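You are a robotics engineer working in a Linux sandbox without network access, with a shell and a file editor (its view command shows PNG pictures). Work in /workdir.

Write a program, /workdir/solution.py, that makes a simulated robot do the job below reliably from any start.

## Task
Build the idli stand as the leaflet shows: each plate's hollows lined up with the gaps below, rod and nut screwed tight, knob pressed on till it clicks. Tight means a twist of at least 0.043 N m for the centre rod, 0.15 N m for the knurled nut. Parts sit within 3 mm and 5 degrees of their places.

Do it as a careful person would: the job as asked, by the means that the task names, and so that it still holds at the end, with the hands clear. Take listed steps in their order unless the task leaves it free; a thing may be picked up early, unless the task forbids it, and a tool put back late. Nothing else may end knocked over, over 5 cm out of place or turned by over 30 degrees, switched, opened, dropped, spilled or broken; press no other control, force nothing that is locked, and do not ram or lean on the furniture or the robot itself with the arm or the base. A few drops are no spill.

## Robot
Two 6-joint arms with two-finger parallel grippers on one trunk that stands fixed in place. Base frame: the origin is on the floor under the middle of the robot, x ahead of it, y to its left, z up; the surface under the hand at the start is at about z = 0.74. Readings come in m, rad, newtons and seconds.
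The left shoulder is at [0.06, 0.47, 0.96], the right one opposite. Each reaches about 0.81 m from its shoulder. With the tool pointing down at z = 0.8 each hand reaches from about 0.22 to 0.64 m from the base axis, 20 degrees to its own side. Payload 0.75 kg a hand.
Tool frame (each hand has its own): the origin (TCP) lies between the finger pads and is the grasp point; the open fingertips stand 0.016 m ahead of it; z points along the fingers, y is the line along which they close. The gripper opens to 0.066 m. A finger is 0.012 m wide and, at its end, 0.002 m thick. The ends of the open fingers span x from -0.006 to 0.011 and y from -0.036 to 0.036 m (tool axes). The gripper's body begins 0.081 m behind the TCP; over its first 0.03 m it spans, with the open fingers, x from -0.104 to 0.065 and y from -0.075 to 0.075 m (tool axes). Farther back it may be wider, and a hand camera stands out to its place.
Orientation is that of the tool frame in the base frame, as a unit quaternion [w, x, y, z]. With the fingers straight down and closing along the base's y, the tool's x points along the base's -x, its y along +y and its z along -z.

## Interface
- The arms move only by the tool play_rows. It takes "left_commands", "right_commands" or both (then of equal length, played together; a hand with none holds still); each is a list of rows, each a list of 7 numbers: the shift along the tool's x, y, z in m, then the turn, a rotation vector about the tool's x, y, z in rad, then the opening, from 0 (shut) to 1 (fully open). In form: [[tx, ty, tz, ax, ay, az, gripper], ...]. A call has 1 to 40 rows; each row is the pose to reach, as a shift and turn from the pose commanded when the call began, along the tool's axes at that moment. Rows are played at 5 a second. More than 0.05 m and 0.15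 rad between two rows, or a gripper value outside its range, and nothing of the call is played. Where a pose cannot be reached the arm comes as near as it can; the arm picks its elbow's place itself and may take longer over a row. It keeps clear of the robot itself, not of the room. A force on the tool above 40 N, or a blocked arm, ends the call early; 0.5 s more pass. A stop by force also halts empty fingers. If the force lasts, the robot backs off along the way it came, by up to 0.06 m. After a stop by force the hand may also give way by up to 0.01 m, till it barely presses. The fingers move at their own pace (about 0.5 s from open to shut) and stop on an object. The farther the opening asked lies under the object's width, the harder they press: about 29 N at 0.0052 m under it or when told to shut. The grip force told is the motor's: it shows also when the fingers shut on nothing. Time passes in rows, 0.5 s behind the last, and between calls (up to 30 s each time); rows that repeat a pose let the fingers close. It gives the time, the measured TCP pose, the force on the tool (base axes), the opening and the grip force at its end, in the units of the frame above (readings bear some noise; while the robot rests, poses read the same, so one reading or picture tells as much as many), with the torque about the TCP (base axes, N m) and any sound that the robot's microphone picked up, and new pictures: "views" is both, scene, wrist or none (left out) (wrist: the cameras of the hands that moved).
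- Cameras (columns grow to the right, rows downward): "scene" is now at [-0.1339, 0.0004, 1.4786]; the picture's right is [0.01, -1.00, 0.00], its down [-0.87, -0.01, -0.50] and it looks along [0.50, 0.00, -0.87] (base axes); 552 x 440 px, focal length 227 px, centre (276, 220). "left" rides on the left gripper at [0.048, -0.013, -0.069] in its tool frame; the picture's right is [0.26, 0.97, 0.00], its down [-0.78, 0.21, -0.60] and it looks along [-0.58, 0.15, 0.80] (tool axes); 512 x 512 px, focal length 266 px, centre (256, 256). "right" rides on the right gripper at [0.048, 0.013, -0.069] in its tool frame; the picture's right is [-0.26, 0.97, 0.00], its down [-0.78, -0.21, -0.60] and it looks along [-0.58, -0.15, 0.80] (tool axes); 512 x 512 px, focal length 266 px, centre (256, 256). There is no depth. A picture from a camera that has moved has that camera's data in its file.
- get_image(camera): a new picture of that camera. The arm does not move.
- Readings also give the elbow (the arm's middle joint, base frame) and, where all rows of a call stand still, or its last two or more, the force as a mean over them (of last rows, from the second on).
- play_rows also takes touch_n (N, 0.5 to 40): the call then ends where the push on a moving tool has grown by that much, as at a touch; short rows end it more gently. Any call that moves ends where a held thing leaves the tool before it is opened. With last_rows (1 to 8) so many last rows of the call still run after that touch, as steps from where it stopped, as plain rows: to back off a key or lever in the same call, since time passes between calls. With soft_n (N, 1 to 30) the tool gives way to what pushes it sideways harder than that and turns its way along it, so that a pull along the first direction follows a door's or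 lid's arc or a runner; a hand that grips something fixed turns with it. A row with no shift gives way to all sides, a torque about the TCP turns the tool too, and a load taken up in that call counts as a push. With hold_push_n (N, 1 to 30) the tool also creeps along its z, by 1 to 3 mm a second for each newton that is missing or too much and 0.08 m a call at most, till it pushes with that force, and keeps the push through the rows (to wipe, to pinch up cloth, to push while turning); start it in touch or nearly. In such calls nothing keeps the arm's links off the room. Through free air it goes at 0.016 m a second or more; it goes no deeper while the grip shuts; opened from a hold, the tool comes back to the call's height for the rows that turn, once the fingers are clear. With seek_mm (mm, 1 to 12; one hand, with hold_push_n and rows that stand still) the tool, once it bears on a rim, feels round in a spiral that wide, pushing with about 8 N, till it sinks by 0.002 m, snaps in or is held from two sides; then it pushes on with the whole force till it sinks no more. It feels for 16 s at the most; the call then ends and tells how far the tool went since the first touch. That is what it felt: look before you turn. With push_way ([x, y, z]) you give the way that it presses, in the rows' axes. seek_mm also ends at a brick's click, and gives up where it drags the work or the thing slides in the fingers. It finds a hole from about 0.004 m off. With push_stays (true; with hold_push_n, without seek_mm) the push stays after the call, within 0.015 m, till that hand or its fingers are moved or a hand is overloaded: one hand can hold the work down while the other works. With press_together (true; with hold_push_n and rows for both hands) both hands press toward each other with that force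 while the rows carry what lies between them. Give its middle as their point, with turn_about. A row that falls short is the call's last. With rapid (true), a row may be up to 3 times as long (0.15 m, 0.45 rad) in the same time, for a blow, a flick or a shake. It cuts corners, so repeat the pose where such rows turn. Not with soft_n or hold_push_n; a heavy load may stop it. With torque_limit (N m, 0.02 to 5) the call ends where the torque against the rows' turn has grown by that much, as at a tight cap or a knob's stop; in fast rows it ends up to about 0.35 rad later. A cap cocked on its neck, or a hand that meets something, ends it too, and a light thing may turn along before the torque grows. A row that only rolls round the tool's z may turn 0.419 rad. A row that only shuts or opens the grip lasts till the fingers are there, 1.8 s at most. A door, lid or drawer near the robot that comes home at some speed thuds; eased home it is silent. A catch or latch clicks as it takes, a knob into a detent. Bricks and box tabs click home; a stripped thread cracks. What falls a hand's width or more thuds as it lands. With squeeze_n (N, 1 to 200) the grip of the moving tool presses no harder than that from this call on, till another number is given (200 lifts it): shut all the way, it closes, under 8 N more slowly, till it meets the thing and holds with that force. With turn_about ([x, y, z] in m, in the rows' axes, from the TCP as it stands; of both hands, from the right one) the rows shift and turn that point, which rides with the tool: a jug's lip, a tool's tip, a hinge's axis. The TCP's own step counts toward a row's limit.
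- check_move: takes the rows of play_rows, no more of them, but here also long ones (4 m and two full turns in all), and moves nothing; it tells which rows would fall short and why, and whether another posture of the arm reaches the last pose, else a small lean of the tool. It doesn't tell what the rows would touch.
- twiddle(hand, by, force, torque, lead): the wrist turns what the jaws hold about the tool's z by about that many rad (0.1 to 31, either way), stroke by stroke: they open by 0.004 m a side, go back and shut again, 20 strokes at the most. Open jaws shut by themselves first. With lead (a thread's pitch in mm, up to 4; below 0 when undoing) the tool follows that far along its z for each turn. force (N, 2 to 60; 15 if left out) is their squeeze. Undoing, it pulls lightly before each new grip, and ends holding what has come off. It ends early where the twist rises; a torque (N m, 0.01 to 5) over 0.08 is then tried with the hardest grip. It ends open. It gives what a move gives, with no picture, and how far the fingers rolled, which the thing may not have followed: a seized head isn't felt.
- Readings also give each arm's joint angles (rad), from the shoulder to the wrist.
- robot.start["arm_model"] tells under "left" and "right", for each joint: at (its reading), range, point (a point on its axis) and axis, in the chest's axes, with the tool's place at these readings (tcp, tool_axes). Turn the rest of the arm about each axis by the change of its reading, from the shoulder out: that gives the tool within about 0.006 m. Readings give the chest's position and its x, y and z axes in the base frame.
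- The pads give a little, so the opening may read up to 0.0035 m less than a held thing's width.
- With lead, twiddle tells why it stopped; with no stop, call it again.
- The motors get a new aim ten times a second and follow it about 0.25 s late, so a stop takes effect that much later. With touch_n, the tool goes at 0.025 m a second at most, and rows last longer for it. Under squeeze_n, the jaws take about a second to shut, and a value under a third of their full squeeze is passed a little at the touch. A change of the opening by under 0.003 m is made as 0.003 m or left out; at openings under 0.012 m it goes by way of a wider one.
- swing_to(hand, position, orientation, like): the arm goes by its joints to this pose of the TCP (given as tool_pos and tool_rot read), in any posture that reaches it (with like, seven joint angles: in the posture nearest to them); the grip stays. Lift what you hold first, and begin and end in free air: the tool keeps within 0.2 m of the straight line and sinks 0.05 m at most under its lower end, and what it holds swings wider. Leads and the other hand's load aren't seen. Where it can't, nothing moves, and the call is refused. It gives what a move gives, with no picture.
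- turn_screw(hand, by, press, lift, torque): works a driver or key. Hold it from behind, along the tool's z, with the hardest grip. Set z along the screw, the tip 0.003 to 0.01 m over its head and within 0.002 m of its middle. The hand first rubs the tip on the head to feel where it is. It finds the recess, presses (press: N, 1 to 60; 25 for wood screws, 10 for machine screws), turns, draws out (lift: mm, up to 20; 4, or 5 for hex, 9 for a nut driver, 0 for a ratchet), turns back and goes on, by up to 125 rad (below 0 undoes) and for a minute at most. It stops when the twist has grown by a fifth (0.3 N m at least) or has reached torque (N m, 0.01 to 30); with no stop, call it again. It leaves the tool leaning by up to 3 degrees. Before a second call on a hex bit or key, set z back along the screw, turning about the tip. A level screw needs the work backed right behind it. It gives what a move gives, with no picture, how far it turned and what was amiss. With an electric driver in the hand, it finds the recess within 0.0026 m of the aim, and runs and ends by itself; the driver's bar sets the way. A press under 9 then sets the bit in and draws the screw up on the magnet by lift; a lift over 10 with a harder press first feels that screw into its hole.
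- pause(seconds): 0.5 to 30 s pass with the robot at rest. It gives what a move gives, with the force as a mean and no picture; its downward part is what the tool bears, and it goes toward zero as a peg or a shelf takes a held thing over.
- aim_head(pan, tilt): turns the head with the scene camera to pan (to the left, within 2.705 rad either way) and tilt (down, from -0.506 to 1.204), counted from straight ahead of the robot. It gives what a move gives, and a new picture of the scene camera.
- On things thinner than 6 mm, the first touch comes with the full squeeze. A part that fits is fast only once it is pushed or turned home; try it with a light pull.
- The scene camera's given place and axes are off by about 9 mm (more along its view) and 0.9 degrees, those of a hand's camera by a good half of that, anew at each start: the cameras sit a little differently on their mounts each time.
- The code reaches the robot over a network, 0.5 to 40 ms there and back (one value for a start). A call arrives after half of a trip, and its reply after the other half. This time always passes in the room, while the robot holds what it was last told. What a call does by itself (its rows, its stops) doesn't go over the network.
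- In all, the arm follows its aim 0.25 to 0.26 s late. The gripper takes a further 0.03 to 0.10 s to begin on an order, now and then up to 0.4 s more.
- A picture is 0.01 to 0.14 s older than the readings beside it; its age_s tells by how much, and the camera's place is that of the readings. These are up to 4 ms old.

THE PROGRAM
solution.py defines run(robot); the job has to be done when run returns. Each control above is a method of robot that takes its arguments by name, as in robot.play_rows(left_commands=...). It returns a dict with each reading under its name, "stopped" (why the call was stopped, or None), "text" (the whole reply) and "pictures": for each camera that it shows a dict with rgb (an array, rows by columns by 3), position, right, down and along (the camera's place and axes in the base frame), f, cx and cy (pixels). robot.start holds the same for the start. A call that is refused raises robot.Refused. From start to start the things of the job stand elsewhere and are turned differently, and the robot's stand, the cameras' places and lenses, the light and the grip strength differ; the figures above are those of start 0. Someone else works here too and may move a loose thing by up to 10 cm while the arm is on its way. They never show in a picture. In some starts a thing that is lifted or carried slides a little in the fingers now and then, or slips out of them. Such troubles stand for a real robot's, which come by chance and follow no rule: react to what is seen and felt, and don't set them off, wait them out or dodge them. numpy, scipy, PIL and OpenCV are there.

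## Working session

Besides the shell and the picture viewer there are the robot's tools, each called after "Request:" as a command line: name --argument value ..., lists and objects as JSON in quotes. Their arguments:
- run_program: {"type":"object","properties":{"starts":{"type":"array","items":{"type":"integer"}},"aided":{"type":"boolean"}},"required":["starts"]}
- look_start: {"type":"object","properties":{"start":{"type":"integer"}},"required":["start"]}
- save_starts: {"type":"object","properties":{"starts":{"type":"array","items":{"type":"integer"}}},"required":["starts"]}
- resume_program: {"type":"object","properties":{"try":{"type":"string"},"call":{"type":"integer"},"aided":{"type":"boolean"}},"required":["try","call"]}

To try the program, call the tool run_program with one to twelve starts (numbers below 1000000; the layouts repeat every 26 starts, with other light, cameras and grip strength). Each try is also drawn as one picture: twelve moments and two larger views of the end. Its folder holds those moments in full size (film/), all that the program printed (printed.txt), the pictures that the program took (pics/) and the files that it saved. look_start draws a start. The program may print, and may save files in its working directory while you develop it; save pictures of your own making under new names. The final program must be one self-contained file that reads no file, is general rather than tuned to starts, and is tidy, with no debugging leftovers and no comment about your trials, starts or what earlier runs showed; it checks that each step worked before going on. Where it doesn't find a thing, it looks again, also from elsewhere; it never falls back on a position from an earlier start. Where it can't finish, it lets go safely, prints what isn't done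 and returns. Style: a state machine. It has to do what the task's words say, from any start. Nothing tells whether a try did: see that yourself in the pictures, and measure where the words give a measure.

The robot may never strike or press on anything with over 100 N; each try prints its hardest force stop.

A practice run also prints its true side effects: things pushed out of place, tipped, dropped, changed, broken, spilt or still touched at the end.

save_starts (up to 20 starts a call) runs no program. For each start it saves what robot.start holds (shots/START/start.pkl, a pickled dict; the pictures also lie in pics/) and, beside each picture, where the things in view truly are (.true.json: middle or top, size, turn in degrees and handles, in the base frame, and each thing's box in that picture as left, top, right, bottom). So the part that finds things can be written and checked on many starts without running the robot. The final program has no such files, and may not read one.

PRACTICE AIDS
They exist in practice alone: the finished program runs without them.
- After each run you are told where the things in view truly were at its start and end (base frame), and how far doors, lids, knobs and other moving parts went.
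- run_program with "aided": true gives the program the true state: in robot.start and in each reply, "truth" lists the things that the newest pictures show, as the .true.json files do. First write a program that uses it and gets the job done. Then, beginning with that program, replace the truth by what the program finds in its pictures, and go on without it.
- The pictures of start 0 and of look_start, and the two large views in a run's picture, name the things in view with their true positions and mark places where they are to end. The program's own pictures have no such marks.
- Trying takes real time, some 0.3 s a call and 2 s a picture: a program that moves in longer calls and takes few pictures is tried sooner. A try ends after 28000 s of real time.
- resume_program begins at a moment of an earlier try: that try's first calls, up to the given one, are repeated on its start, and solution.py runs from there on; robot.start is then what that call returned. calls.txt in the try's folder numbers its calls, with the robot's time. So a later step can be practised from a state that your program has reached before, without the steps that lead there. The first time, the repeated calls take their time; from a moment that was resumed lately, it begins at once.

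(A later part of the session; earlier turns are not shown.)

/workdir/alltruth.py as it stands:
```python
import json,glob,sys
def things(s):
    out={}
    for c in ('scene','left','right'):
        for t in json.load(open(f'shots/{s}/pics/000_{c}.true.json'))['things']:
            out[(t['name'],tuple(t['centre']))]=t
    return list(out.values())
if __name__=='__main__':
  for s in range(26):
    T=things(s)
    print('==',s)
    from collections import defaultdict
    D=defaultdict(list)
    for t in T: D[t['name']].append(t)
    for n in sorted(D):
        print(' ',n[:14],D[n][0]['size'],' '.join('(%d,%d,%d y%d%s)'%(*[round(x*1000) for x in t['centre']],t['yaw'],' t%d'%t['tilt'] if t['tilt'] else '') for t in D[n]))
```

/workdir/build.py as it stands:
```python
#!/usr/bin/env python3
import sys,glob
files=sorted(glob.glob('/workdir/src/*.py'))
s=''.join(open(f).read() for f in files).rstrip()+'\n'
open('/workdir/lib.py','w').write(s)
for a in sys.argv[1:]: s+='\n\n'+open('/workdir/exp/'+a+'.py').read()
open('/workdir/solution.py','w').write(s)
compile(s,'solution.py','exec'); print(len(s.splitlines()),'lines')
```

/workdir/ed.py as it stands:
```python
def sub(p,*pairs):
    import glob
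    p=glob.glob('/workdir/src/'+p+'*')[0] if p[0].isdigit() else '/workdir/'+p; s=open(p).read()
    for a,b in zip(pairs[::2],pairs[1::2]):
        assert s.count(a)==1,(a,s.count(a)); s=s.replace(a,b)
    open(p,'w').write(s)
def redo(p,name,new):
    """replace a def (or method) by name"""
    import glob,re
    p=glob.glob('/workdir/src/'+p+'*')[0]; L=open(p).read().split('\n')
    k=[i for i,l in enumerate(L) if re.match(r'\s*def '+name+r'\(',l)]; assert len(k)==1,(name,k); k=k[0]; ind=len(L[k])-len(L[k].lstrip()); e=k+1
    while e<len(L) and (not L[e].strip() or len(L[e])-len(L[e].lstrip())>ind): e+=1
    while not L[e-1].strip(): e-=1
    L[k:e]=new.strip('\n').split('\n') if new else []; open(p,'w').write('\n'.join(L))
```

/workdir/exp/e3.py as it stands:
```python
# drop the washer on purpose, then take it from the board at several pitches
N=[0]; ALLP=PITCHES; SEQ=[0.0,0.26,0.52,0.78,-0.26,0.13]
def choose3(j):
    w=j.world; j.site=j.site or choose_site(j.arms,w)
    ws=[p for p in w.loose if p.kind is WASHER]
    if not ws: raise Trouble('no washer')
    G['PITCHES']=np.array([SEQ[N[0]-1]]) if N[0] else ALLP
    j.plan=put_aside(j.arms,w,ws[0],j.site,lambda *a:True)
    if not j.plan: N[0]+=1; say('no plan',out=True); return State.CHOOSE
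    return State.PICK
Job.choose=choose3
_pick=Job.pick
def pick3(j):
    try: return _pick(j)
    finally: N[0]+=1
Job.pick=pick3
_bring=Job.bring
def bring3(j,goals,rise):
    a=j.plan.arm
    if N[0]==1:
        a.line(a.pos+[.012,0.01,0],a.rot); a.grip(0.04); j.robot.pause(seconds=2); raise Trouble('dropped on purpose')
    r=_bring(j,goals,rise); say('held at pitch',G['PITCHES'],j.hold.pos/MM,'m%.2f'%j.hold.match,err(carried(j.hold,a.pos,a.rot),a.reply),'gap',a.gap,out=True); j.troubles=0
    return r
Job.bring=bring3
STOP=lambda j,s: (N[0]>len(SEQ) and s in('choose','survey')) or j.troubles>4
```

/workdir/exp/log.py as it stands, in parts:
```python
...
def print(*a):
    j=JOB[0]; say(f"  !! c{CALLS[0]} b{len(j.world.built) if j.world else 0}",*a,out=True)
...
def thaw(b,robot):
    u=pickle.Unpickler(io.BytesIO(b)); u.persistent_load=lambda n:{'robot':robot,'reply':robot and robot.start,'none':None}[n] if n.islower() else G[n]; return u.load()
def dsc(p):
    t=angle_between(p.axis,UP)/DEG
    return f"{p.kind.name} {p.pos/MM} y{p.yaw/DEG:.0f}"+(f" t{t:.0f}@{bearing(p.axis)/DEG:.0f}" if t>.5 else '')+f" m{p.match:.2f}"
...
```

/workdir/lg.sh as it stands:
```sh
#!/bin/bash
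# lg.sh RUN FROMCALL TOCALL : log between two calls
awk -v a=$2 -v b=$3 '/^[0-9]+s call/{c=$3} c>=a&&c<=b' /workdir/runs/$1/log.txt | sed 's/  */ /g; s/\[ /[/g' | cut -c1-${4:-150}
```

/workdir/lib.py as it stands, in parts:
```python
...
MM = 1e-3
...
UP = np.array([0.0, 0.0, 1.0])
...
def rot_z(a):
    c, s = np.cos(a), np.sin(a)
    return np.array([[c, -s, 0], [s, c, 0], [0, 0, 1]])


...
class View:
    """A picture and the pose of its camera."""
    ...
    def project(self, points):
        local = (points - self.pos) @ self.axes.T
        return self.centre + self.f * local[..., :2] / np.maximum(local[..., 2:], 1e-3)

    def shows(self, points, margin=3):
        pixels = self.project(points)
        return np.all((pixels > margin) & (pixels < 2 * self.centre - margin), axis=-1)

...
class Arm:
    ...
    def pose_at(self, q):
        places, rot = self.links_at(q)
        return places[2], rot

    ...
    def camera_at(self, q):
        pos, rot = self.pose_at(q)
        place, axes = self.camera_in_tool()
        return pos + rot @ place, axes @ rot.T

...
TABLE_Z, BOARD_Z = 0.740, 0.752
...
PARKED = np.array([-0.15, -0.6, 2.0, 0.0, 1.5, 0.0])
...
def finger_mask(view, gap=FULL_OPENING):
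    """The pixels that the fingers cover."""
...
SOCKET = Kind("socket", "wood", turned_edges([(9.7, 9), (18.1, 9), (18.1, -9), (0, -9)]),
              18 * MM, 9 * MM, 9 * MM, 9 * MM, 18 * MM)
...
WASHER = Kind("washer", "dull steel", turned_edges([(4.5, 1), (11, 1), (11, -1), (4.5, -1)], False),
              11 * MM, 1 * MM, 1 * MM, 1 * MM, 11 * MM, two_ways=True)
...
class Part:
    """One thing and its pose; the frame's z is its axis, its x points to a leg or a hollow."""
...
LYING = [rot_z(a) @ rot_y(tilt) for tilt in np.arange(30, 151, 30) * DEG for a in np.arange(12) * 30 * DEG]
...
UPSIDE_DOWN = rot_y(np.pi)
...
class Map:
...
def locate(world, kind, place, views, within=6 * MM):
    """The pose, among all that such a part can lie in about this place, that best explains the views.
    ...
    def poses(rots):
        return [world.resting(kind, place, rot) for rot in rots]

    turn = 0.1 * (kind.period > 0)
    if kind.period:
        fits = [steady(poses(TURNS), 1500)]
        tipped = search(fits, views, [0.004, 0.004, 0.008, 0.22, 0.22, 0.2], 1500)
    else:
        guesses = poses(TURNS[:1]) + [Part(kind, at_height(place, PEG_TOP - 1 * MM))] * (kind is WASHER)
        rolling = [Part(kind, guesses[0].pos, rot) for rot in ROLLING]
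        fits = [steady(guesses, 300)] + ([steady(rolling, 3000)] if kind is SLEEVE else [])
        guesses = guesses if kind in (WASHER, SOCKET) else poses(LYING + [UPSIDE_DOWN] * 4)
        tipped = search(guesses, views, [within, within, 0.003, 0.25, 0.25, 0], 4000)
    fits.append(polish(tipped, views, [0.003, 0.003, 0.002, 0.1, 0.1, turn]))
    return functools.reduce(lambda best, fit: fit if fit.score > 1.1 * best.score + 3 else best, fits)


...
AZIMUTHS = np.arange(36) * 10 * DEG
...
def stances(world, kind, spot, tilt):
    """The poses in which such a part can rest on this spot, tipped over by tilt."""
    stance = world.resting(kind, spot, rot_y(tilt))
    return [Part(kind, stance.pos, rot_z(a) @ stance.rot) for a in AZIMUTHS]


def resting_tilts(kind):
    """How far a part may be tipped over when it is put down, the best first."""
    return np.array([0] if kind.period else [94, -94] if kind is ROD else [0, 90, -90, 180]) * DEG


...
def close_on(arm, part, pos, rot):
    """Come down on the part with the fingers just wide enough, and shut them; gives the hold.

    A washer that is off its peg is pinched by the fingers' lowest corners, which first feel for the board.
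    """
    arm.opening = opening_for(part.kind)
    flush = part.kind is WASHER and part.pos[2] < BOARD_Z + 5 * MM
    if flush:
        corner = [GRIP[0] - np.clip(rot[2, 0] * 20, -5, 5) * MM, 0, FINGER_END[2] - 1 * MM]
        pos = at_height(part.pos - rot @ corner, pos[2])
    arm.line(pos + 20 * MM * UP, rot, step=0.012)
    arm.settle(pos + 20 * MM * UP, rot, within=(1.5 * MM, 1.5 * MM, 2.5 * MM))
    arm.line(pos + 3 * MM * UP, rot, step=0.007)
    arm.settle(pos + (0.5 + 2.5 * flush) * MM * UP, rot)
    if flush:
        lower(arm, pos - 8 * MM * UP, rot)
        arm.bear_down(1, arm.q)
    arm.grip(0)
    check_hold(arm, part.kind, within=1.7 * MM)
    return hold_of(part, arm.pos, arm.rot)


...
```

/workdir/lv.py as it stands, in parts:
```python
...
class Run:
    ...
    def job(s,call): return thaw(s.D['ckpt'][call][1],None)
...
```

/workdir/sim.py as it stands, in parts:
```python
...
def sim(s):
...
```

View /workdir/view/a.png

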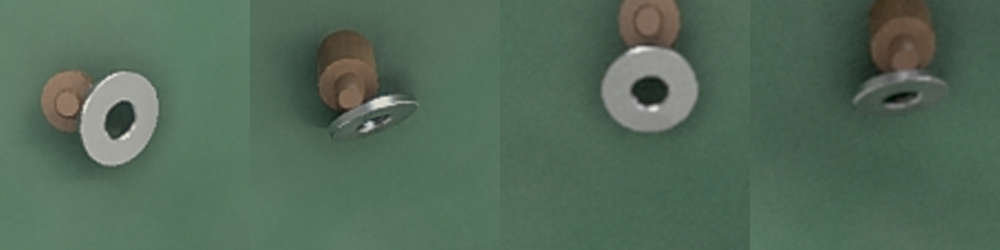

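```bash
cd /workdir && cat reg.py rs.py | head -70; cat > /tmp/p.py <<'EOF'
from ed import *
sub('38','''        guesses = guesses if kind in (WASHER, SOCKET) else poses(LYING + [UPSIDE_DOWN] * 4)
''','''        guesses = {SOCKET: guesses, WASHER: guesses * 4 + poses(LYING[:12])}.get(kind) or poses(LYING + [UPSIDE_DOWN] * 4)
''')
sub('50','''part.pos[2] < BOARD_Z + 5 * MM''','''part.pos[2] < BOARD_Z + 3 * MM''')
EOF
python3 - < /tmp/p.py; ./build.py; cat > /tmp/t.py <<'EOF'
from lv import *
for run in ('060_start52','060_start56'):
    R=Run(run); E=[e for e in R.E if e['state']=='survey'][-2:]
    V=[R[e['n']] for e in E]; T=[t for t in E[0]['truth'] if 'washer' in t['name']][0]
    for vs in (V,V[:1],V[1:]): print(T['centre'],T['tilt'],dsc(locate(V[0].job.world,WASHER,np.array(T['centre'])-[.01*(run[-1]=='6'),0,0],vs)))
import glob
for run in sorted(glob.glob('runs/056*')):
    R=Run(run[5:]); E=[e for e in R.E if e['state']=='pick' and thaw(e['job'],None).plan.part.kind is WASHER][-2:]
    if not E: continue
    V=[R[e['n']] for e in E]; p=V[0].job.plan.part
    print(run,[dsc(locate(V[0].job.world,WASHER,p.pos,vs))[7:] for vs in (V[:1],V)])
EOF
OMP_NUM_THREADS=1 python3 - < /tmp/t.py
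```

```text
# regression of locate / level_fit on logged pictures: python3 reg.py RUN...
from lv import *
import collections
def tr(p,T):
    T=[t for t in T if p.kind.name in t['name'] and not (p.kind is ROD and 'board' in t['name'])]
    if not T: return None
    def c(t): return np.array(t['centre'])+(.0135*heading((t['yaw']+90)*DEG) if p.kind is FOOT else 0)
    t=min(T,key=lambda t:np.linalg.norm((c(t)-p.pos+[0,0,.006*(p.kind is PLATE)])*[1,1,.5]))
    return flat(p.pos-c(t))/MM,(wrap(p.yaw/DEG-t['yaw']-(90 if p.kind is PLATE else -90),120) if p.kind.period else 0),t['tilt']
for run in sys.argv[1:]:
    R=Run(run); prev=None
    for n,e in enumerate(R.E):
        if e['state'] not in ('pick','inspect','align','screw','tighten_rod','press'): prev=None; continue
        v=R[n]; j=v.job; w=j.world
        if e['state']=='pick' and (not w.built or not j.plan.final or j.witness is v.arm):
            p=j.plan.part; k=SOCKET if p.kind is ROD else p.kind
            V=[v] if prev is None or k is SOCKET else [prev,v]
            if k is SOCKET and prev is not None: continue
            prev=prev or v
            s=locate(w,k,p.pos,V); m=rated(s,V[-1:]).match; s.kind=p.kind; t=tr(s,e['truth'])
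            g=board_grid(w); g=g[(gaps(g,w.columns())>k.extent*.6+.012)&(w.inside(g)>.01)]; g=g[np.argmin(flat(g-p.pos))]
            em=rated(locate(w,k,g,V),V[-1:]).match if len(V)==1 else np.nan
            tilt=angle_between(s.axis,UP)/DEG
            print(run,n,'L',p.kind.name,len(V),'%.2f %.2f'%(m,em),*(('%.1f %.1f %.0f'%t,'%.0f'%tilt) if t else ('nan',)*4),flush=True)
        elif w.built and e['gap']>.035:
            prev=None; wd=w.widest(); s=level_fit(wd,v); t=tr(s,e['truth'])
            up=level_fit(Part(PLATE,wd.pos+UP*(.028 if wd.kind is PLATE else .023),wd.rot),v).match if n%2 else np.nan
            print(run,n,'S',wd.kind.name,e['state'][:5],'%.2f %.2f'%(s.match,up),*(('%.1f %.1f %.0f'%t,'0') if t else ('nan',)*4),flush=True)
import numpy as np,collections,sys
G=collections.defaultdict(list)
for f in sys.argv[1:]:
  for l in open(f):
    w=l.split()
    if len(w)==11: G[tuple(w[2:5])].append((w[0],w[1],*map(float,w[5:])))
    else: print(l[:150].strip())
for k,v in sorted(G.items()):
    a=np.array([x[2:] for x in v]); te=np.abs(np.minimum(a[:,5],180-a[:,5])-np.minimum(a[:,4],180-a[:,4]))
    print(*k,len(v),'match min %.2f med %.2f | absent max %.2f | err med %.1f max %.1f | dy %.1f | tilt %.0f'%(a[:,0].min(),np.median(a[:,0]),np.nanmax(np.r_[a[:,1],-9]),np.nanmedian(a[:,2]),np.nanmax(a[:,2]),np.nanmax(np.abs(a[:,3])),np.nanmax(te)),
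      [x[:2]+(x[2],x[4],x[5],x[6],x[7]) for x,t in zip(v,te) if x[2]<.2 or x[4]>3 or t>15 or abs(x[5])>3][:4],[x[:2]+(x[3],) for x in v if x[3]>.1][:3])
2228 lines
[0.503, -0.125, 0.76] 38 washer [ 501.15 -126.03  760.67] y65 t38@48 m0.63
[0.503, -0.125, 0.76] 38 washer [ 501.88 -126.01  756.48] y-151 t38@-148 m0.67
[0.503, -0.125, 0.76] 38 washer [ 504.48 -124.37  756.13] y22 t37@50 m0.39
[0.457, -0.129, 0.758] 32 washer [ 447.49 -127.23  756.14] y29 t29@37 m0.48
[0.457, -0.129, 0.758] 32 washer [ 446.97 -127.19  761.61] y27 t33@37 m0.65
[0.457, -0.129, 0.758] 32 washer [ 452.78 -123.02  750.59] y0 t16@22 m0.32
runs/056_start26 ['[ 493.41 -135.2   762.99] y0 m0.80', '[ 493.45 -135.05  763.71] y-0 m0.73']
runs/056_start29 ['[ 497.7  -241.51  763.04] y-0 m0.79', '[ 497.63 -241.62  764.07] y-0 m0.86']
runs/056_start30 ['[ 434.79 -132.92  763.04] y0 m0.77', '[ 434.65 -133.02  763.34] y0 m0.79']
runs/056_start44 ['[449.04 -85.56 762.98] y-0 m0.76', '[449.02 -85.53 763.06] y-0 m0.86']
runs/056_start47 ['[492.16 -32.85 763.02] y0 m0.78', '[492.06 -32.83 762.99] y0 m0.81']
runs/056_start50 ['[ 448.8  -122.02  763.05] y-0 m0.73', '[ 448.79 -121.9   763.63] y-0 m0.70']
runs/056_start51 ['[ 446.45 -190.17  762.96] y0 m0.89', '[ 446.62 -190.16  762.57] y-0 m0.84']
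runs/056_start54 ['[ 495.26 -131.06  763.03] y0 m0.66', '[ 495.07 -131.09  763.3 ] y0 m0.49']
runs/056_start58 ['[ 449.19 -179.65  763.01] y0 m0.80', '[ 449.1  -179.57  762.74] y0 m0.80']
runs/056_start63 ['[444.37 -84.06 762.93] y-0 m0.91', '[444.03 -83.99 763.65] y-0 m0.73']
runs/056_start74 ['[551.94 -80.67 763.  ] y-0 m0.80', '[552.17 -80.56 763.24] y0 m0.81']
```

```bash
cd /workdir && sed -i "s/SEQ=\[0.0,/SEQ=[None,0.0,/; s/if N\[0\] else ALLP/if N[0]>1 else ALLP/" exp/e3.py && sed -i "s/say('held at pitch',G\['PITCHES'\],/say('held at pitch %.2f'%pitch_of(j.hold),/" exp/e3.py && ./build.py log e3
```

```text
2359 lines
```

Request:
run_program --starts '[52,56]' --aided true

```text
start 52: the program ran to its end; ended at 592 s after 286 calls; force stops 0; side effects: none; picture: runs/061_start52/film.png
truly, at the start (base frame, m): three-legged stand foot middle [0.522, 0.0, 0.766], turned -90.0 degrees; idli plate middle [0.581, 0.35, 0.764], turned -80.0 degrees; spacer sleeve middle [0.439, 0.229, 0.759], turned 120.0 degrees; idli plate middle [0.387, 0.417, 0.762], turned -154.0 degrees; spacer sleeve middle [0.371, 0.175, 0.759], turned -36.0 degrees; idli plate middle [0.582, 0.167, 0.764], turned -172.0 degrees; spacer sleeve middle [0.343, -0.117, 0.759], turned -90.0 degrees; idli plate middle [0.667, -0.344, 0.762], turned -83.0 degrees; spacer sleeve middle [0.315, 0.06, 0.747], turned 15.0 degrees; idli plate middle [0.39, -0.419, 0.762], turned -24.0 degrees; spacer sleeve middle [0.367, -0.012, 0.759], turned -143.0 degrees; wide washer middle [0.495, -0.135, 0.763], turned -90.0 degrees; centre rod middle [0.395, 0.125, 0.845], turned -90.0 degrees; knurled nut middle [0.418, 0.025, 0.758], turned -167.0 degrees; black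 lifting knob middle [0.675, -0.134, 0.753], turned -150.0 degrees; green work board middle [0.495, 0.0, 0.755], turned -90.0 degrees
truly, at the end (base frame, m): three-legged stand foot middle [0.522, 0.0, 0.766], turned -90.0 degrees; idli plate middle [0.581, 0.35, 0.764], turned -80.0 degrees; idli plate middle [0.387, 0.418, 0.762], turned -153.0 degrees; idli plate middle [0.582, 0.167, 0.764], turned -172.0 degrees; idli plate middle [0.666, -0.344, 0.762], turned -83.0 degrees; idli plate middle [0.39, -0.42, 0.762], turned -24.0 degrees; wide washer middle [0.476, -0.28, 0.753], turned -77.0 degrees; centre rod middle [0.395, 0.125, 0.845], turned -90.0 degrees; knurled nut middle [0.418, 0.025, 0.758], turned -167.0 degrees; black lifting knob middle [0.675, -0.134, 0.753], turned -150.0 degrees; green work board middle [0.495, 0.0, 0.755], turned -90.0 degrees
  !! c69 b0 SET_DOWN: dropped on purpose
held at pitch 0.00 [ 4.  -0.1 14.8] m0.94  ERR [-0.6  1. ] tt2 z[0.798, 0.801] gap 0.0207
held at pitch -0.00 [ 3.8 -0.1 15.3] m0.91  ERR [-0.5  0.6] tt1 z[0.798, 0.801] gap 0.0207
held at pitch 0.26 [10.2 -0.  14.7] m1.07  ERR [-0.5  0.1] tt0 z[0.797, 0.799] gap 0.02
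held at pitch 0.53 [ 6.1  0.1 15.4] m1.15  ERR [-0.2 -0.7] tt2 z[0.795, 0.798] gap 0.02
held at pitch 0.79 [ 7.5  0.  16. ] m0.95  ERR [-0.2  0.2] tt1 z[0.795, 0.797] gap 0.02
held at pitch -0.27 [-2.7  0.  15.3] m0.98  ERR [-0.7  0. ] tt1 z[0.797, 0.799] gap 0.0207
held at pitch 0.13 [ 5.1 -0.1 15.2] m0.80  ERR [-0.8  0.7] tt6 z[0.799, 0.804] gap 0.0207
END built 0 calls 286 pics 63 clock 592 cpu 123 mem 239

start 56: the program ran to its end; ended at 263 s after 85 calls; force stops 0; side effects: none; picture: runs/061_start56/film.png
truly, at the start (base frame, m): three-legged stand foot middle [0.461, -0.009, 0.766], turned 92.0 degrees; idli plate middle [0.531, 0.35, 0.764], turned -80.0 degrees; spacer sleeve middle [0.328, 0.068, 0.759], turned -39.0 degrees; idli plate middle [0.339, 0.423, 0.762], turned -88.0 degrees; spacer sleeve middle [0.377, -0.085, 0.759], turned 107.0 degrees; idli plate middle [0.52, 0.175, 0.764], turned -50.0 degrees; spacer sleeve middle [0.261, -0.208, 0.747], turned -180.0 degrees; idli plate middle [0.58, -0.413, 0.764], turned 127.0 degrees; spacer sleeve middle [0.308, -0.171, 0.759], turned -11.0 degrees; idli plate middle [0.334, -0.368, 0.764], turned 23.0 degrees; spacer sleeve middle [0.337, -0.072, 0.759], turned 147.0 degrees; wide washer middle [0.445, -0.135, 0.763], turned -90.0 degrees; centre rod middle [0.345, 0.125, 0.845], turned -90.0 degrees; knurled nut middle [0.402, -0.15, 0.758], turned 87.0 degrees; black lifting knob middle [0.566, -0.071, 0.765], turned -50.0 degrees; green work board middle [0.445, 0.0, 0.755], turned -90.0 degrees
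truly, at the end (base frame, m): three-legged stand foot middle [0.461, -0.009, 0.766], turned 92.0 degrees; idli plate middle [0.531, 0.35, 0.764], turned -80.0 degrees; idli plate middle [0.339, 0.422, 0.762], turned -88.0 degrees; idli plate middle [0.52, 0.175, 0.764], turned -50.0 degrees; idli plate middle [0.58, -0.413, 0.764], turned 127.0 degrees; spacer sleeve middle [0.308, -0.171, 0.759], turned -11.0 degrees; idli plate middle [0.334, -0.368, 0.764], turned 23.0 degrees; wide washer middle [0.485, -0.279, 0.762], turned 84.0 degrees; centre rod middle [0.345, 0.125, 0.845], turned -90.0 degrees; knurled nut middle [0.377, -0.209, 0.758], turned 87.0 degrees; black lifting knob middle [0.566, -0.071, 0.765], turned -50.0 degrees; green work board middle [0.445, 0.0, 0.755], turned -90.0 degrees
held at pitch 0.90 [ 4.9  0.  12.9] m0.66  ERR [-9.4  2. ] tt89 z[0.792, 0.823] gap 0.0205
no plan
no plan
no plan
no plan
no plan
END built 0 calls 85 pics 29 clock 263 cpu 75 mem 238
```

```bash
cd /workdir; ./lg.sh 061_start56 0 999 170 | grep -v -E "found (plate|sleeve|rod|foot)|settle|travel miss|SURVEY|CHOOSE b|RECOVER" | tail -n +18 | head -40
```

```text
 calibrated [433.8 1.5 3.8] 0.14
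 pic 16 r
 pic 17 r
 pic 18 r
 pic 19 r
 pic 20 r
 pic 21 r
 found washer [435.1 -133.5 763.1] y0 m0.76
 found nut [392.4 -148.8 759.4] y0 m0.81
 found knob [556.2 -68.6 772.7] y0 m0.44
153s call 52 PICK built 0
 pic 22 l
 saw washer [434.5 -133. 763. ] y0 m0.72 ERR [-10.5 2. ] tt0 z[0.762, 0.764]
 pic 23 l
 saw washer [435.2 -133.8 762.9] y-0 m0.87 ERR [-9.8 1.2] tt0 z[0.762, 0.764]
186s call 58 PICK built 0
 pic 24 r
 saw washer [435. -133.4 763.1] y0 m0.75 ERR [-10. 1.6] tt0 z[0.762, 0.764]
 pic 25 r
 saw washer [434.9 -133.3 763.9] y-0 m0.80 ERR [-10.1 1.7] tt0 z[0.762, 0.764]
 grip 0 z775.6 F[-2.6 -1.2 3.4] Tz0.10 gap20.5 fg33.2
 tug z792.2 push -1
233s call 71 SET_DOWN built 0
 pic 26 r
 hold [4.9 0. 12.9] by [0. 0. 0.] [0. -0. 0.] m0.66 ERR [-9.4 2. ] tt89 z[0.792, 0.823]
held at pitch 0.90 [4.9 0. 12.9] m0.66 ERR [-9.4 2. ] tt89 z[0.792, 0.823] gap 0.0205
 lower z768.0 False [0.7 -0.4 1.6] 792:-3/-1 772:-1/0 770:1/-2 770:2/7
 grip 37 z770.1 F[2.9 0.9 -0.8] Tz-0.04 gap36.5 fg0.1
no plan
no plan
no plan
250s call 80 PICK built 0
 pic 27 r
 saw washer [474.1 -275.7 753.9] y-175 t74@178 m0.29 ERR [-10.9 3.3] tt90 z[0.748, 0.777]
 pic 28 r
 saw washer [469.9 -277.8 748.2] y-0 t30@166 m0.38 ERR [-15.1 1.2] tt90 z[0.748, 0.777]
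no plan
no plan
END built 0 calls 85 pics 29 clock 263 cpu 75 mem 238
```

```bash
cd /workdir && cat > /tmp/p.py <<'EOF'
from ed import *
sub('45','''    return [Part(kind, stance.pos, rot_z(a) @ stance.rot) for a in AZIMUTHS]''',
'''    pos = stance.pos + 4 * MM * UP * (kind is WASHER)      # the fingertips reach below the washer
    return [Part(kind, pos, rot_z(a) @ stance.rot) for a in AZIMUTHS]''',
'''[0] if kind.period else [94, -94]''','''[0] if kind.period or kind is WASHER else [92, -92]''')
EOF
python3 - < /tmp/p.py; ./build.py; cat sim.py | head -60; (OMP_NUM_THREADS=1 timeout 560 python3 sim.py "range(0,26,2)" > /tmp/s0.txt 2>&1 &) ; OMP_NUM_THREADS=1 timeout 560 python3 sim.py "range(1,26,2)" > /tmp/s1.txt 2>&1; sleep 5; cut -c1-200 /tmp/s0.txt /tmp/s1.txt
```

```text
2229 lines
from dv import *
from alltruth import things
PEG=np.array([(-.065,.185),(-.107,.235),(-.1,-.13),(-.1,-.18),(-.1,-.23),(.01,-.2),(.09,-.18)])
def mk(s):
    T=things(s); b=[t for t in T if 'board' in t['name']][0]; W=World(np.array([*b['centre'][:2],(b['yaw']+90)*DEG])); B=at_height(W.board,0)
    for t in T:
        if t is b: continue
        k=[k for n,k in KN.items() if n in t['name']][0]; c=np.array(t['centre']); y=t['yaw']*DEG
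        p=Part(k,at_height(c,t['foot_top_z'][1]-k.above),rot_z(y+np.pi/2*(k is PLATE)-np.pi/2*(k is FOOT)))
        if k is FOOT: p.pos+=.0135*heading(y+np.pi/2)
        if t['tilt']:
            d=c-B; out=np.array([np.sign(d[0]),0,0]) if abs(d[0])-.17>abs(d[1])-.43 else np.array([0,np.sign(d[1]),0])
            p.rot=rot_of(np.cross(UP,out)*t['tilt']*DEG)@p.rot; p.pos[2]=c[2]+.008*(k is PLATE)
            if k is KNOB: p.pos[2]=.747
        W.loose.append(p)
    EXTRA={3:(.676,-.113)}
    if s in EXTRA: W.loose.append(Part(SLEEVE,[*EXTRA[s],.748],rot_y(np.pi/2)))
    if not any(p.kind is WASHER for p in W.loose): W.loose.append(Part(WASHER,B+[0,-.135,.763]))
    W.posts=np.array([[*(B[:2]+p),.004,PEG_TOP] for p in PEG]+[[*(B[:2]+[-.1,.125]),.018,.77]]+[[max(.79,B[0]+.25),y,.02,1.03] for y in np.arange(-.1,.4,.02)])
    A=[]
    for h,sg in (('left',-1),('right',1)):
        M=np.array([[-.256*sg,.9667,0],[-.7753,-.2053*sg,-.5972],[-.5773,-.1532*sg,.8021]])
        a=fakearm(h,(np.zeros(6),np.zeros(6),(np.array([.0478,.0128*sg,-.0686]),M))); a.aim=PARKED.copy(); A.append(a)
    return W,A
def pitch(h): return np.arctan2(-h.rot[0,2],-h.rot[2,2])
def do(W,plan,rise=0):
    a=plan.arm; h=plan.hold; txt=f" {plan.part.kind.name[:2]}{a.side[0].upper()}{pitch(h):.1f}/{plan.cost:.1f}"+('' if plan.final else '*')
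    a.opening=a.gap=.066; q=a.joints_for(plan.pos+HOVER*UP,plan.rot)
    if route(a,W,q) is None: txt+='!r1'
    a.aim=q; W.loose.remove(plan.part); a.opening=a.gap=2*h.kind.radius
    pos,rot=tool_for(h,plan.goal); q=a.joints_for(pos+(rise+HOVER)*UP,rot); sp=h.spheres()
    if route(a,W,q,np.c_[h.pos+sp[:,:3]@h.rot.T,sp[:,3]]) is None: txt+='!r2'
    a.aim=q; (W.built if plan.final else W.loose).append(plan.goal); return txt
def sim(s):
    W,A=mk(s); t0=time.time(); foot=[p for p in W.loose if p.kind is FOOT][0]
    site=choose_site(A,W); line=f"{s} site{(site.pos[:2]*1e3).round().astype(int)} {[round(flat(site.pos-SHOULDER[h]),2).item() for h in SIDES]}"
    for _ in range(8):
        plan=clearing_plan(A,W,site)
        if not plan: break
        line+=do(W,plan)
    if any(crowds(p,site) for p in W.loose): line+=' NOCLEAR'
    line+=' |'
    for kind in ORDER:
        parts=[p for p in W.loose if p.kind is kind]
        goal,rise=(site,0) if kind is FOOT else seat(W.built,kind)
        if not parts: line+=' -'; W.built.append(goal); continue
        for _ in range(4):
            plan=fetch_plan(A,W,[p for p in W.loose if p.kind is kind],goal,rise,site)
            if plan is None: line+=' FAIL'+kind.name; W.built.append(goal); break
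            line+=do(W,plan,rise*plan.final)
            if plan.final: break
        else: W.built.append(goal)
        if kind is ROD:
            W.built[1].pos[2]-=.008; a=min(A,key=lambda a:flat(site.pos-SHOULDER[a.side]))
            try: p=collar_grasp(a,W,Part(COLLAR,at_height(site.pos,.787))); line+=' col%.1f/%.1f'%(pitch(p.hold),p.cost)
            except Trouble: line+=' FAILcollar'
    print(line,f'{time.time()-t0:.0f}s',flush=True)
if __name__=='__main__':
    for s in eval(sys.argv[1]): sim(s)
Traceback (most recent call last):
  File "/workdir/sim.py", line 59, in <module>
    for s in eval(sys.argv[1]): sim(s)
                                ~~~^^^
  File "/workdir/sim.py", line 55, in sim
    try: p=collar_grasp(a,W,Part(COLLAR,at_height(site.pos,.787))); line+=' col%.1f/%.1f'%(pitch(p.hold),p.cost)
           ^^^^^^^^^^^^
NameError: name 'collar_grasp' is not defined
```

```bash
cd /workdir && sed -i 's/collar_grasp(a,W,Part(COLLAR,at_height(site.pos,.787)))/swinging_grasp([a],W,Part(COLLAR,at_height(site.pos,.787)),[-COLLAR_TURN])/' sim.py; (OMP_NUM_THREADS=1 timeout 560 python3 sim.py "range(0,26,2)" > /tmp/s0.txt 2>&1 &) ; OMP_NUM_THREADS=1 timeout 560 python3 sim.py "range(1,26,2)" > /tmp/s1.txt 2>&1; sleep 15; cat /tmp/s0.txt /tmp/s1.txt | wc -l; grep -h -E "FAIL|NOCLEAR|!r|Error" /tmp/s0.txt /tmp/s1.txt | cut -c1-330
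```

```text
11
```

```bash
cd /workdir; cat /tmp/s0.txt /tmp/s1.txt | cut -c1-260; ps aux | grep -c "sim.py"; uptime
```

```text
0 site[375 -90] [0.64, 0.49] slR0.0/0.0* slR0.1/0.0* | foR0.5/1.5 roL0.5/3.1 col0.9/1.8 plR0.9/4.1 slR0.9/3.9 plL0.9/4.2 slR0.5/2.4 plL0.7/4.3 slR0.9/4.4 plL0.9/4.2 slL0.7/4.4 plR-0.0/4.3 slL0.7/4.4 waR0.5/1.2 nuL0.7/0.4 knR0.7/3.8 103s
2 site[415  70] [0.53, 0.65] slL0.0/0.0* nuR0.1/0.2* | foL0.5/0.5 roL0.1/0.0 col0.9/1.9 plL0.9/2.6 slL0.9/2.3 plL0.9/4.2 slL0.8/2.9 plR0.8/4.1 slL1.2/3.7 plL0.5/4.5 slR0.7/4.3 plR0.7/4.4 slR0.7/5.8 waR0.7/3.1 nuR0.7/3.4 knR0.7/3.4 89s
4 site[325  70] [0.48, 0.6] slL0.0/0.1* | foR0.3/0.5 roL0.0/0.0 col0.9/1.8 plL0.9/3.7 slL0.9/2.4 plL0.9/4.2 slR0.8/1.5 plR0.9/4.2 slL0.8/3.3 plR0.5/4.3 slR0.7/4.4 plL0.3/4.2 slR0.7/5.8 waR0.5/3.7 nuR0.5/2.9 knR0.5/3.2 100s
6 site[326  28] [0.52, 0.56] nuR0.0/0.0* | foR0.3/1.8 roL0.0/0.0 col0.9/1.8 plL0.9/3.4 slR0.9/2.1 plL0.9/4.2 slR0.8/1.6 plR0.7/4.4 slL0.8/1.7 plL0.4/4.4 slL0.7/2.1 plR0.5/4.3 slR0.7/6.8 waR0.3/3.6 nuR0.3/3.3 knR-2.3/2.6* knR-1.4/4.2 120s
8 site[ 420 -124] [0.69, 0.5] | foR0.0/0.0 roR0.5/1.9 col1.0/1.7 plR0.9/3.3 slR0.9/1.4 plR0.9/4.2 slR0.8/4.5 plL0.9/4.4 slR0.7/4.5 plL0.9/4.4 slL-0.9/4.6 plR0.0/3.9 slL0.8/4.5 waR0.0/0.9 nuR0.3/3.0 knR0.0/1.7 70s
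1 site[426  99] [0.52, 0.68] | foR0.5/0.1 roL0.0/0.0 col0.9/1.9 plL0.9/1.7 slL0.9/2.2 plL0.9/4.2 slL0.8/1.5 plR0.9/4.3 slL0.7/2.1 plL0.4/4.4 slL0.9/3.2 plR0.9/4.7 slR0.8/4.4 waR0.8/2.2 nuR1.3/4.2 knL0.4/1.1 86s
3 site[432 142] [0.5, 0.72] | foR0.8/5.2 roL0.3/0.0 col0.9/1.8 plL0.9/1.4 slL0.9/5.1 plL0.9/2.0 slL0.5/3.2 plL0.5/2.1 slR0.9/5.8 plR0.9/4.9 slR0.9/5.9 plR0.9/4.6 slR-0.8/14.7 waR0.9/4.6 nuR0.9/4.8 knR0.9/4.2 70s
5 site[415  70] [0.53, 0.65] | foL0.5/0.5 roL0.1/0.0 col0.9/1.9 plL0.9/2.6 slR0.9/2.1 plL0.9/4.2 slL0.7/1.7 plR0.7/4.3 slR0.7/2.5 plR0.7/4.3 slR0.7/4.4 plL0.1/4.2 slR0.7/4.4 waR0.7/3.1 nuL0.7/0.8 knR0.7/3.1 87s
7 site[ 435 -130] [0.71, 0.51] slR1.3/1.5* | foR0.0/0.0 roR0.3/0.9 col0.9/1.8 plR0.9/3.6 slL0.9/2.6 plR0.9/4.2 slR0.8/3.1 plR0.5/4.7 slR1.2/3.9 plL0.9/4.8 slR0.7/4.1 plL0.9/4.8 slR0.7/4.6 waR0.8/1.3 nuR0.7/0.7 knR0.5/0.4 88s
9 site[379  84] [0.5, 0.64] | foL0.5/1.2 roL0.0/0.0 col0.9/1.8 plL0.9/2.2 slR0.9/2.0 plL0.9/4.3 slL0.8/1.6 plR0.9/4.2 slL0.5/1.8 plR0.7/4.3 slR0.7/3.7 plL0.0/4.1 slL0.8/4.5 waR0.7/3.6 nuR-1.6/4.8 knL0.9/5.9 92s
11 site[325 120] [0.44, 0.65] slL0.0/0.0* | foR0.7/0.9 roL0.0/0.0 col1.0/1.8 plL0.9/3.0 slL0.9/2.0 plR0.9/4.2 slL0.8/3.8 plL0.9/4.1 slR0.8/4.4 plR0.7/4.3 slR0.8/4.4 plL0.3/4.3 slR1.2/5.0 waR0.7/3.6 nuR1.2/3.7 knR0.7/3.4 90s
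1
 14:42:04 up 14:53,  0 users,  load average: 1.40, 1.71, 1.62
```

```bash
cd /workdir && ls runs/056_start30 runs/056_start30/film | head -40; cat verdict.py; sed -n 1,30p src/30_calib.py; cat runs/056_start30/printed.txt
```

```text
runs/056_start30:
calls.txt
film
film.png
log.pkl
log.txt
pics
printed.txt
solution.py

runs/056_start30/film:
00_0s.png
01_44s.png
02_117s.png
03_198s.png
04_304s.png
05_469s.png
06_664s.png
07_1019s.png
08_1193s.png
09_1392s.png
10_1721s.png
11_1949s.png
import pickle,sys,glob,re
def wrap(a,p=120): return (a+p/2)%p-p/2
for R in sorted(glob.glob('/workdir/runs/%s_*'%sys.argv[1]),key=lambda r:int(r.split('start')[-1])):
    try: D=pickle.load(open(R+'/log.pkl','rb'))
    except Exception as e: print(R,e); continue
    last={}
    T=next((e['truth'] for e in D['views'][::-1] if e['truth']),[])
    foot=[t for t in T if 'foot' in t['name']]; P=sorted([t for t in T if 'plate' in t['name'] and t['centre'][2]>.785],key=lambda t:t['centre'][2])
    ys=[t['yaw'] for t in P]; txt=''
    if foot and ys: txt='p1-foot %.0f | '%wrap(ys[0]-foot[0]['yaw'])
    txt+=' '.join('%.0f'%wrap(b-a-60) for a,b in zip(ys,ys[1:]))
    for n in ('rod','nut','knob'): txt+=''.join(' %s %.0f'%(n,t['foot_top_z'][1]*1e3) for t in T if n in t['name'])
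    L=open(R+'/log.txt').read().splitlines()
    print(R.split('/')[-1],txt,L[-1])
# ------------------------------------------------------------- calibration

TABLE_Z, BOARD_Z = 0.740, 0.752
FELT_HALF = np.array([0.1655, 0.4255])
FELT_COLOUR = np.array([50.0, 76.0, 57.0])
GLANCES = ((0.0, 1.04), (0.4, 0.9), (-0.4, 0.9))  # pan and tilt of the head
PARKED = np.array([-0.15, -0.6, 2.0, 0.0, 1.5, 0.0])
SURVEY = np.array([[-0.57, 0.21, 1.34, 0.73, 1.83, 0.60], [0.37, 0.50, 0.75, 0.53, 1.93, 0.50],
                   [0.83, 0.23, 1.24, -0.06, 1.26, 2.20], [0.67, -0.07, 1.80, 0.50, 1.59, 1.00],
                   [0.82, 0.22, 1.35, -0.60, 1.18, -1.00], [0.55, 0.47, 0.95, -0.69, 1.91, -1.67],
                   [0.03, 0.23, 1.24, -0.03, 1.19, -2.20], [0.27, 0.36, 1.11, -0.61, 1.65, -0.92]])


def greenness(rgb):
    return (rgb[..., 1] - rgb[..., 0]) / (rgb[..., 1] + rgb[..., 0] + 10)


def colour_gains(views, board):
    """Factors that give the felt its true colour in the pictures of one camera."""
    grid = np.mgrid[-0.8:0.81:0.05, -0.9:0.91:0.025].reshape(2, -1).T * FELT_HALF
    points = at_height(board, BOARD_Z) + grid @ rot_z(board[2]).T[:2]
    colours = np.vstack([sample(view.rgb, view.project(points))[view.shows(points)] for view in views]).astype(float)
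    colours = colours[colours.sum(1) > 0.5 * np.median(colours.sum(1))]
    green = greenness(colours)
    return FELT_COLOUR / np.median(colours[green > np.median(green)], axis=0)


def felt_edges(rgb):
    """Pixels where the green felt ends on wood."""
    smooth = cv2.GaussianBlur(rgb, (0, 0), 0.8)
  !! c470 b7 PICK: the sleeve is not where it was
END built 15 calls 939 pics 119 clock 1949 cpu 348 mem 216
```

View /workdir/runs/056_start30/film.png

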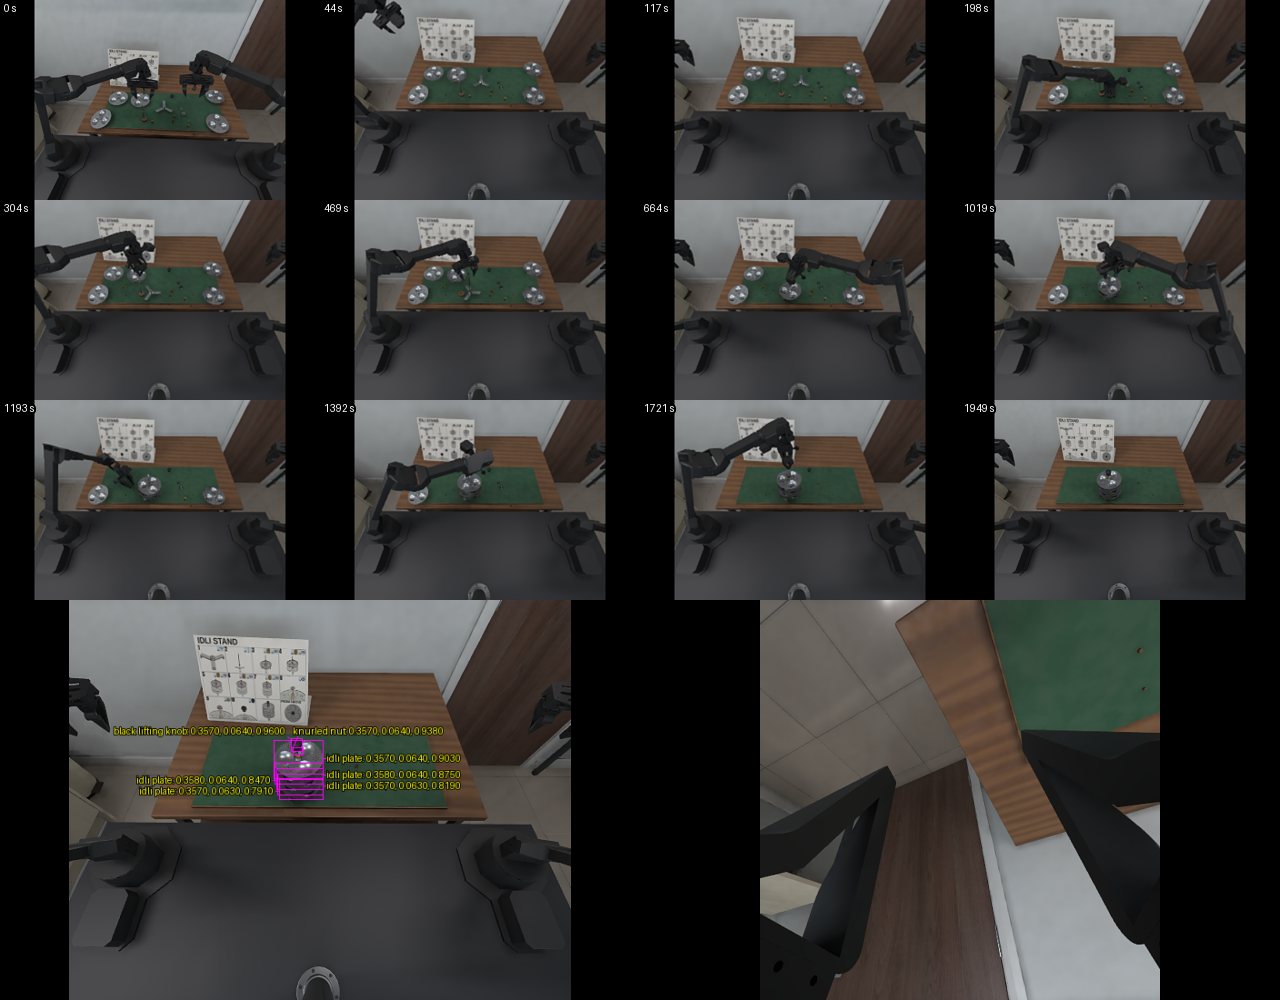

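```bash
cd /workdir && cat > /tmp/t.py <<'EOF'
from lv import *
R=Run('056_start30'); j=R[20].job
for a in j.arms:
    for roll in (0,-.8,-1.2,-1.5,-1.8,.8,1.2,1.5,1.8):
        q=PARKED.copy(); q[5]=roll
        v=View(dict(rgb=np.zeros((512,512,3)),f=266,cx=256,cy=256),*a.camera_at(q)); v.arm,v.q=a,q
        m=finger_mask(v,.066)
        P=np.array([[.33,.07,.76],[.43,.12,.76],[.42,-.12,.76],[.36,0,.96]]); px=v.project(P).astype(int)
        print(a.side,roll,a.pose_at(q)[0],[tuple(p)+(bool(m[p[1],p[0]]),) if s else '-' for p,s in zip(px.tolist(),v.shows(P))])
EOF
python3 - < /tmp/t.py
```

```text
left 0 [0.27 0.5  1.1 ] ['-', '-', '-', '-']
left -0.8 [0.27 0.5  1.1 ] ['-', (74, 245, True), '-', '-']
left -1.2 [0.27 0.5  1.1 ] [(92, 281, True), (151, 288, False), (92, 338, False), (52, 405, False)]
left -1.5 [0.27 0.5  1.1 ] [(154, 309, False), (207, 304, False), (168, 360, False), (146, 425, False)]
left -1.8 [0.27 0.5  1.1 ] [(214, 323, False), (261, 308, False), (239, 369, False), (231, 433, False)]
left 0.8 [0.27 0.5  1.1 ] ['-', '-', '-', '-']
left 1.2 [0.27 0.5  1.1 ] ['-', '-', '-', '-']
left 1.5 [0.27 0.5  1.1 ] ['-', '-', '-', '-']
left 1.8 [0.27 0.5  1.1 ] ['-', '-', '-', '-']
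right 0 [ 0.27 -0.5   1.1 ] ['-', '-', '-', '-']
right -0.8 [ 0.27 -0.5   1.1 ] ['-', '-', (429, 225, True), '-']
right -1.2 [ 0.27 -0.5   1.1 ] [(443, 299, True), (408, 323, True), (358, 271, False), (448, 383, True)]
right -1.5 [ 0.27 -0.5   1.1 ] [(371, 330, False), (337, 346, False), (307, 289, False), (360, 406, False)]
right -1.8 [ 0.27 -0.5   1.1 ] [(304, 346, False), (270, 355, False), (256, 295, False), (279, 415, False)]
right 0.8 [ 0.27 -0.5   1.1 ] ['-', '-', '-', '-']
right 1.2 [ 0.27 -0.5   1.1 ] ['-', '-', '-', '-']
right 1.5 [ 0.27 -0.5   1.1 ] ['-', '-', '-', '-']
right 1.8 [ 0.27 -0.5   1.1 ] ['-', '-', '-', '-']
```

```bash
cd /workdir && python3 - <<'EOF'
from ed import *
sub('30','PARKED = np.array([-0.15, -0.6, 2.0, 0.0, 1.5, 0.0])','PARKED = np.array([-0.15, -0.6, 2.0, 0.0, 1.5, -1.8])')
EOF
./build.py log
```

```text
2333 lines
```

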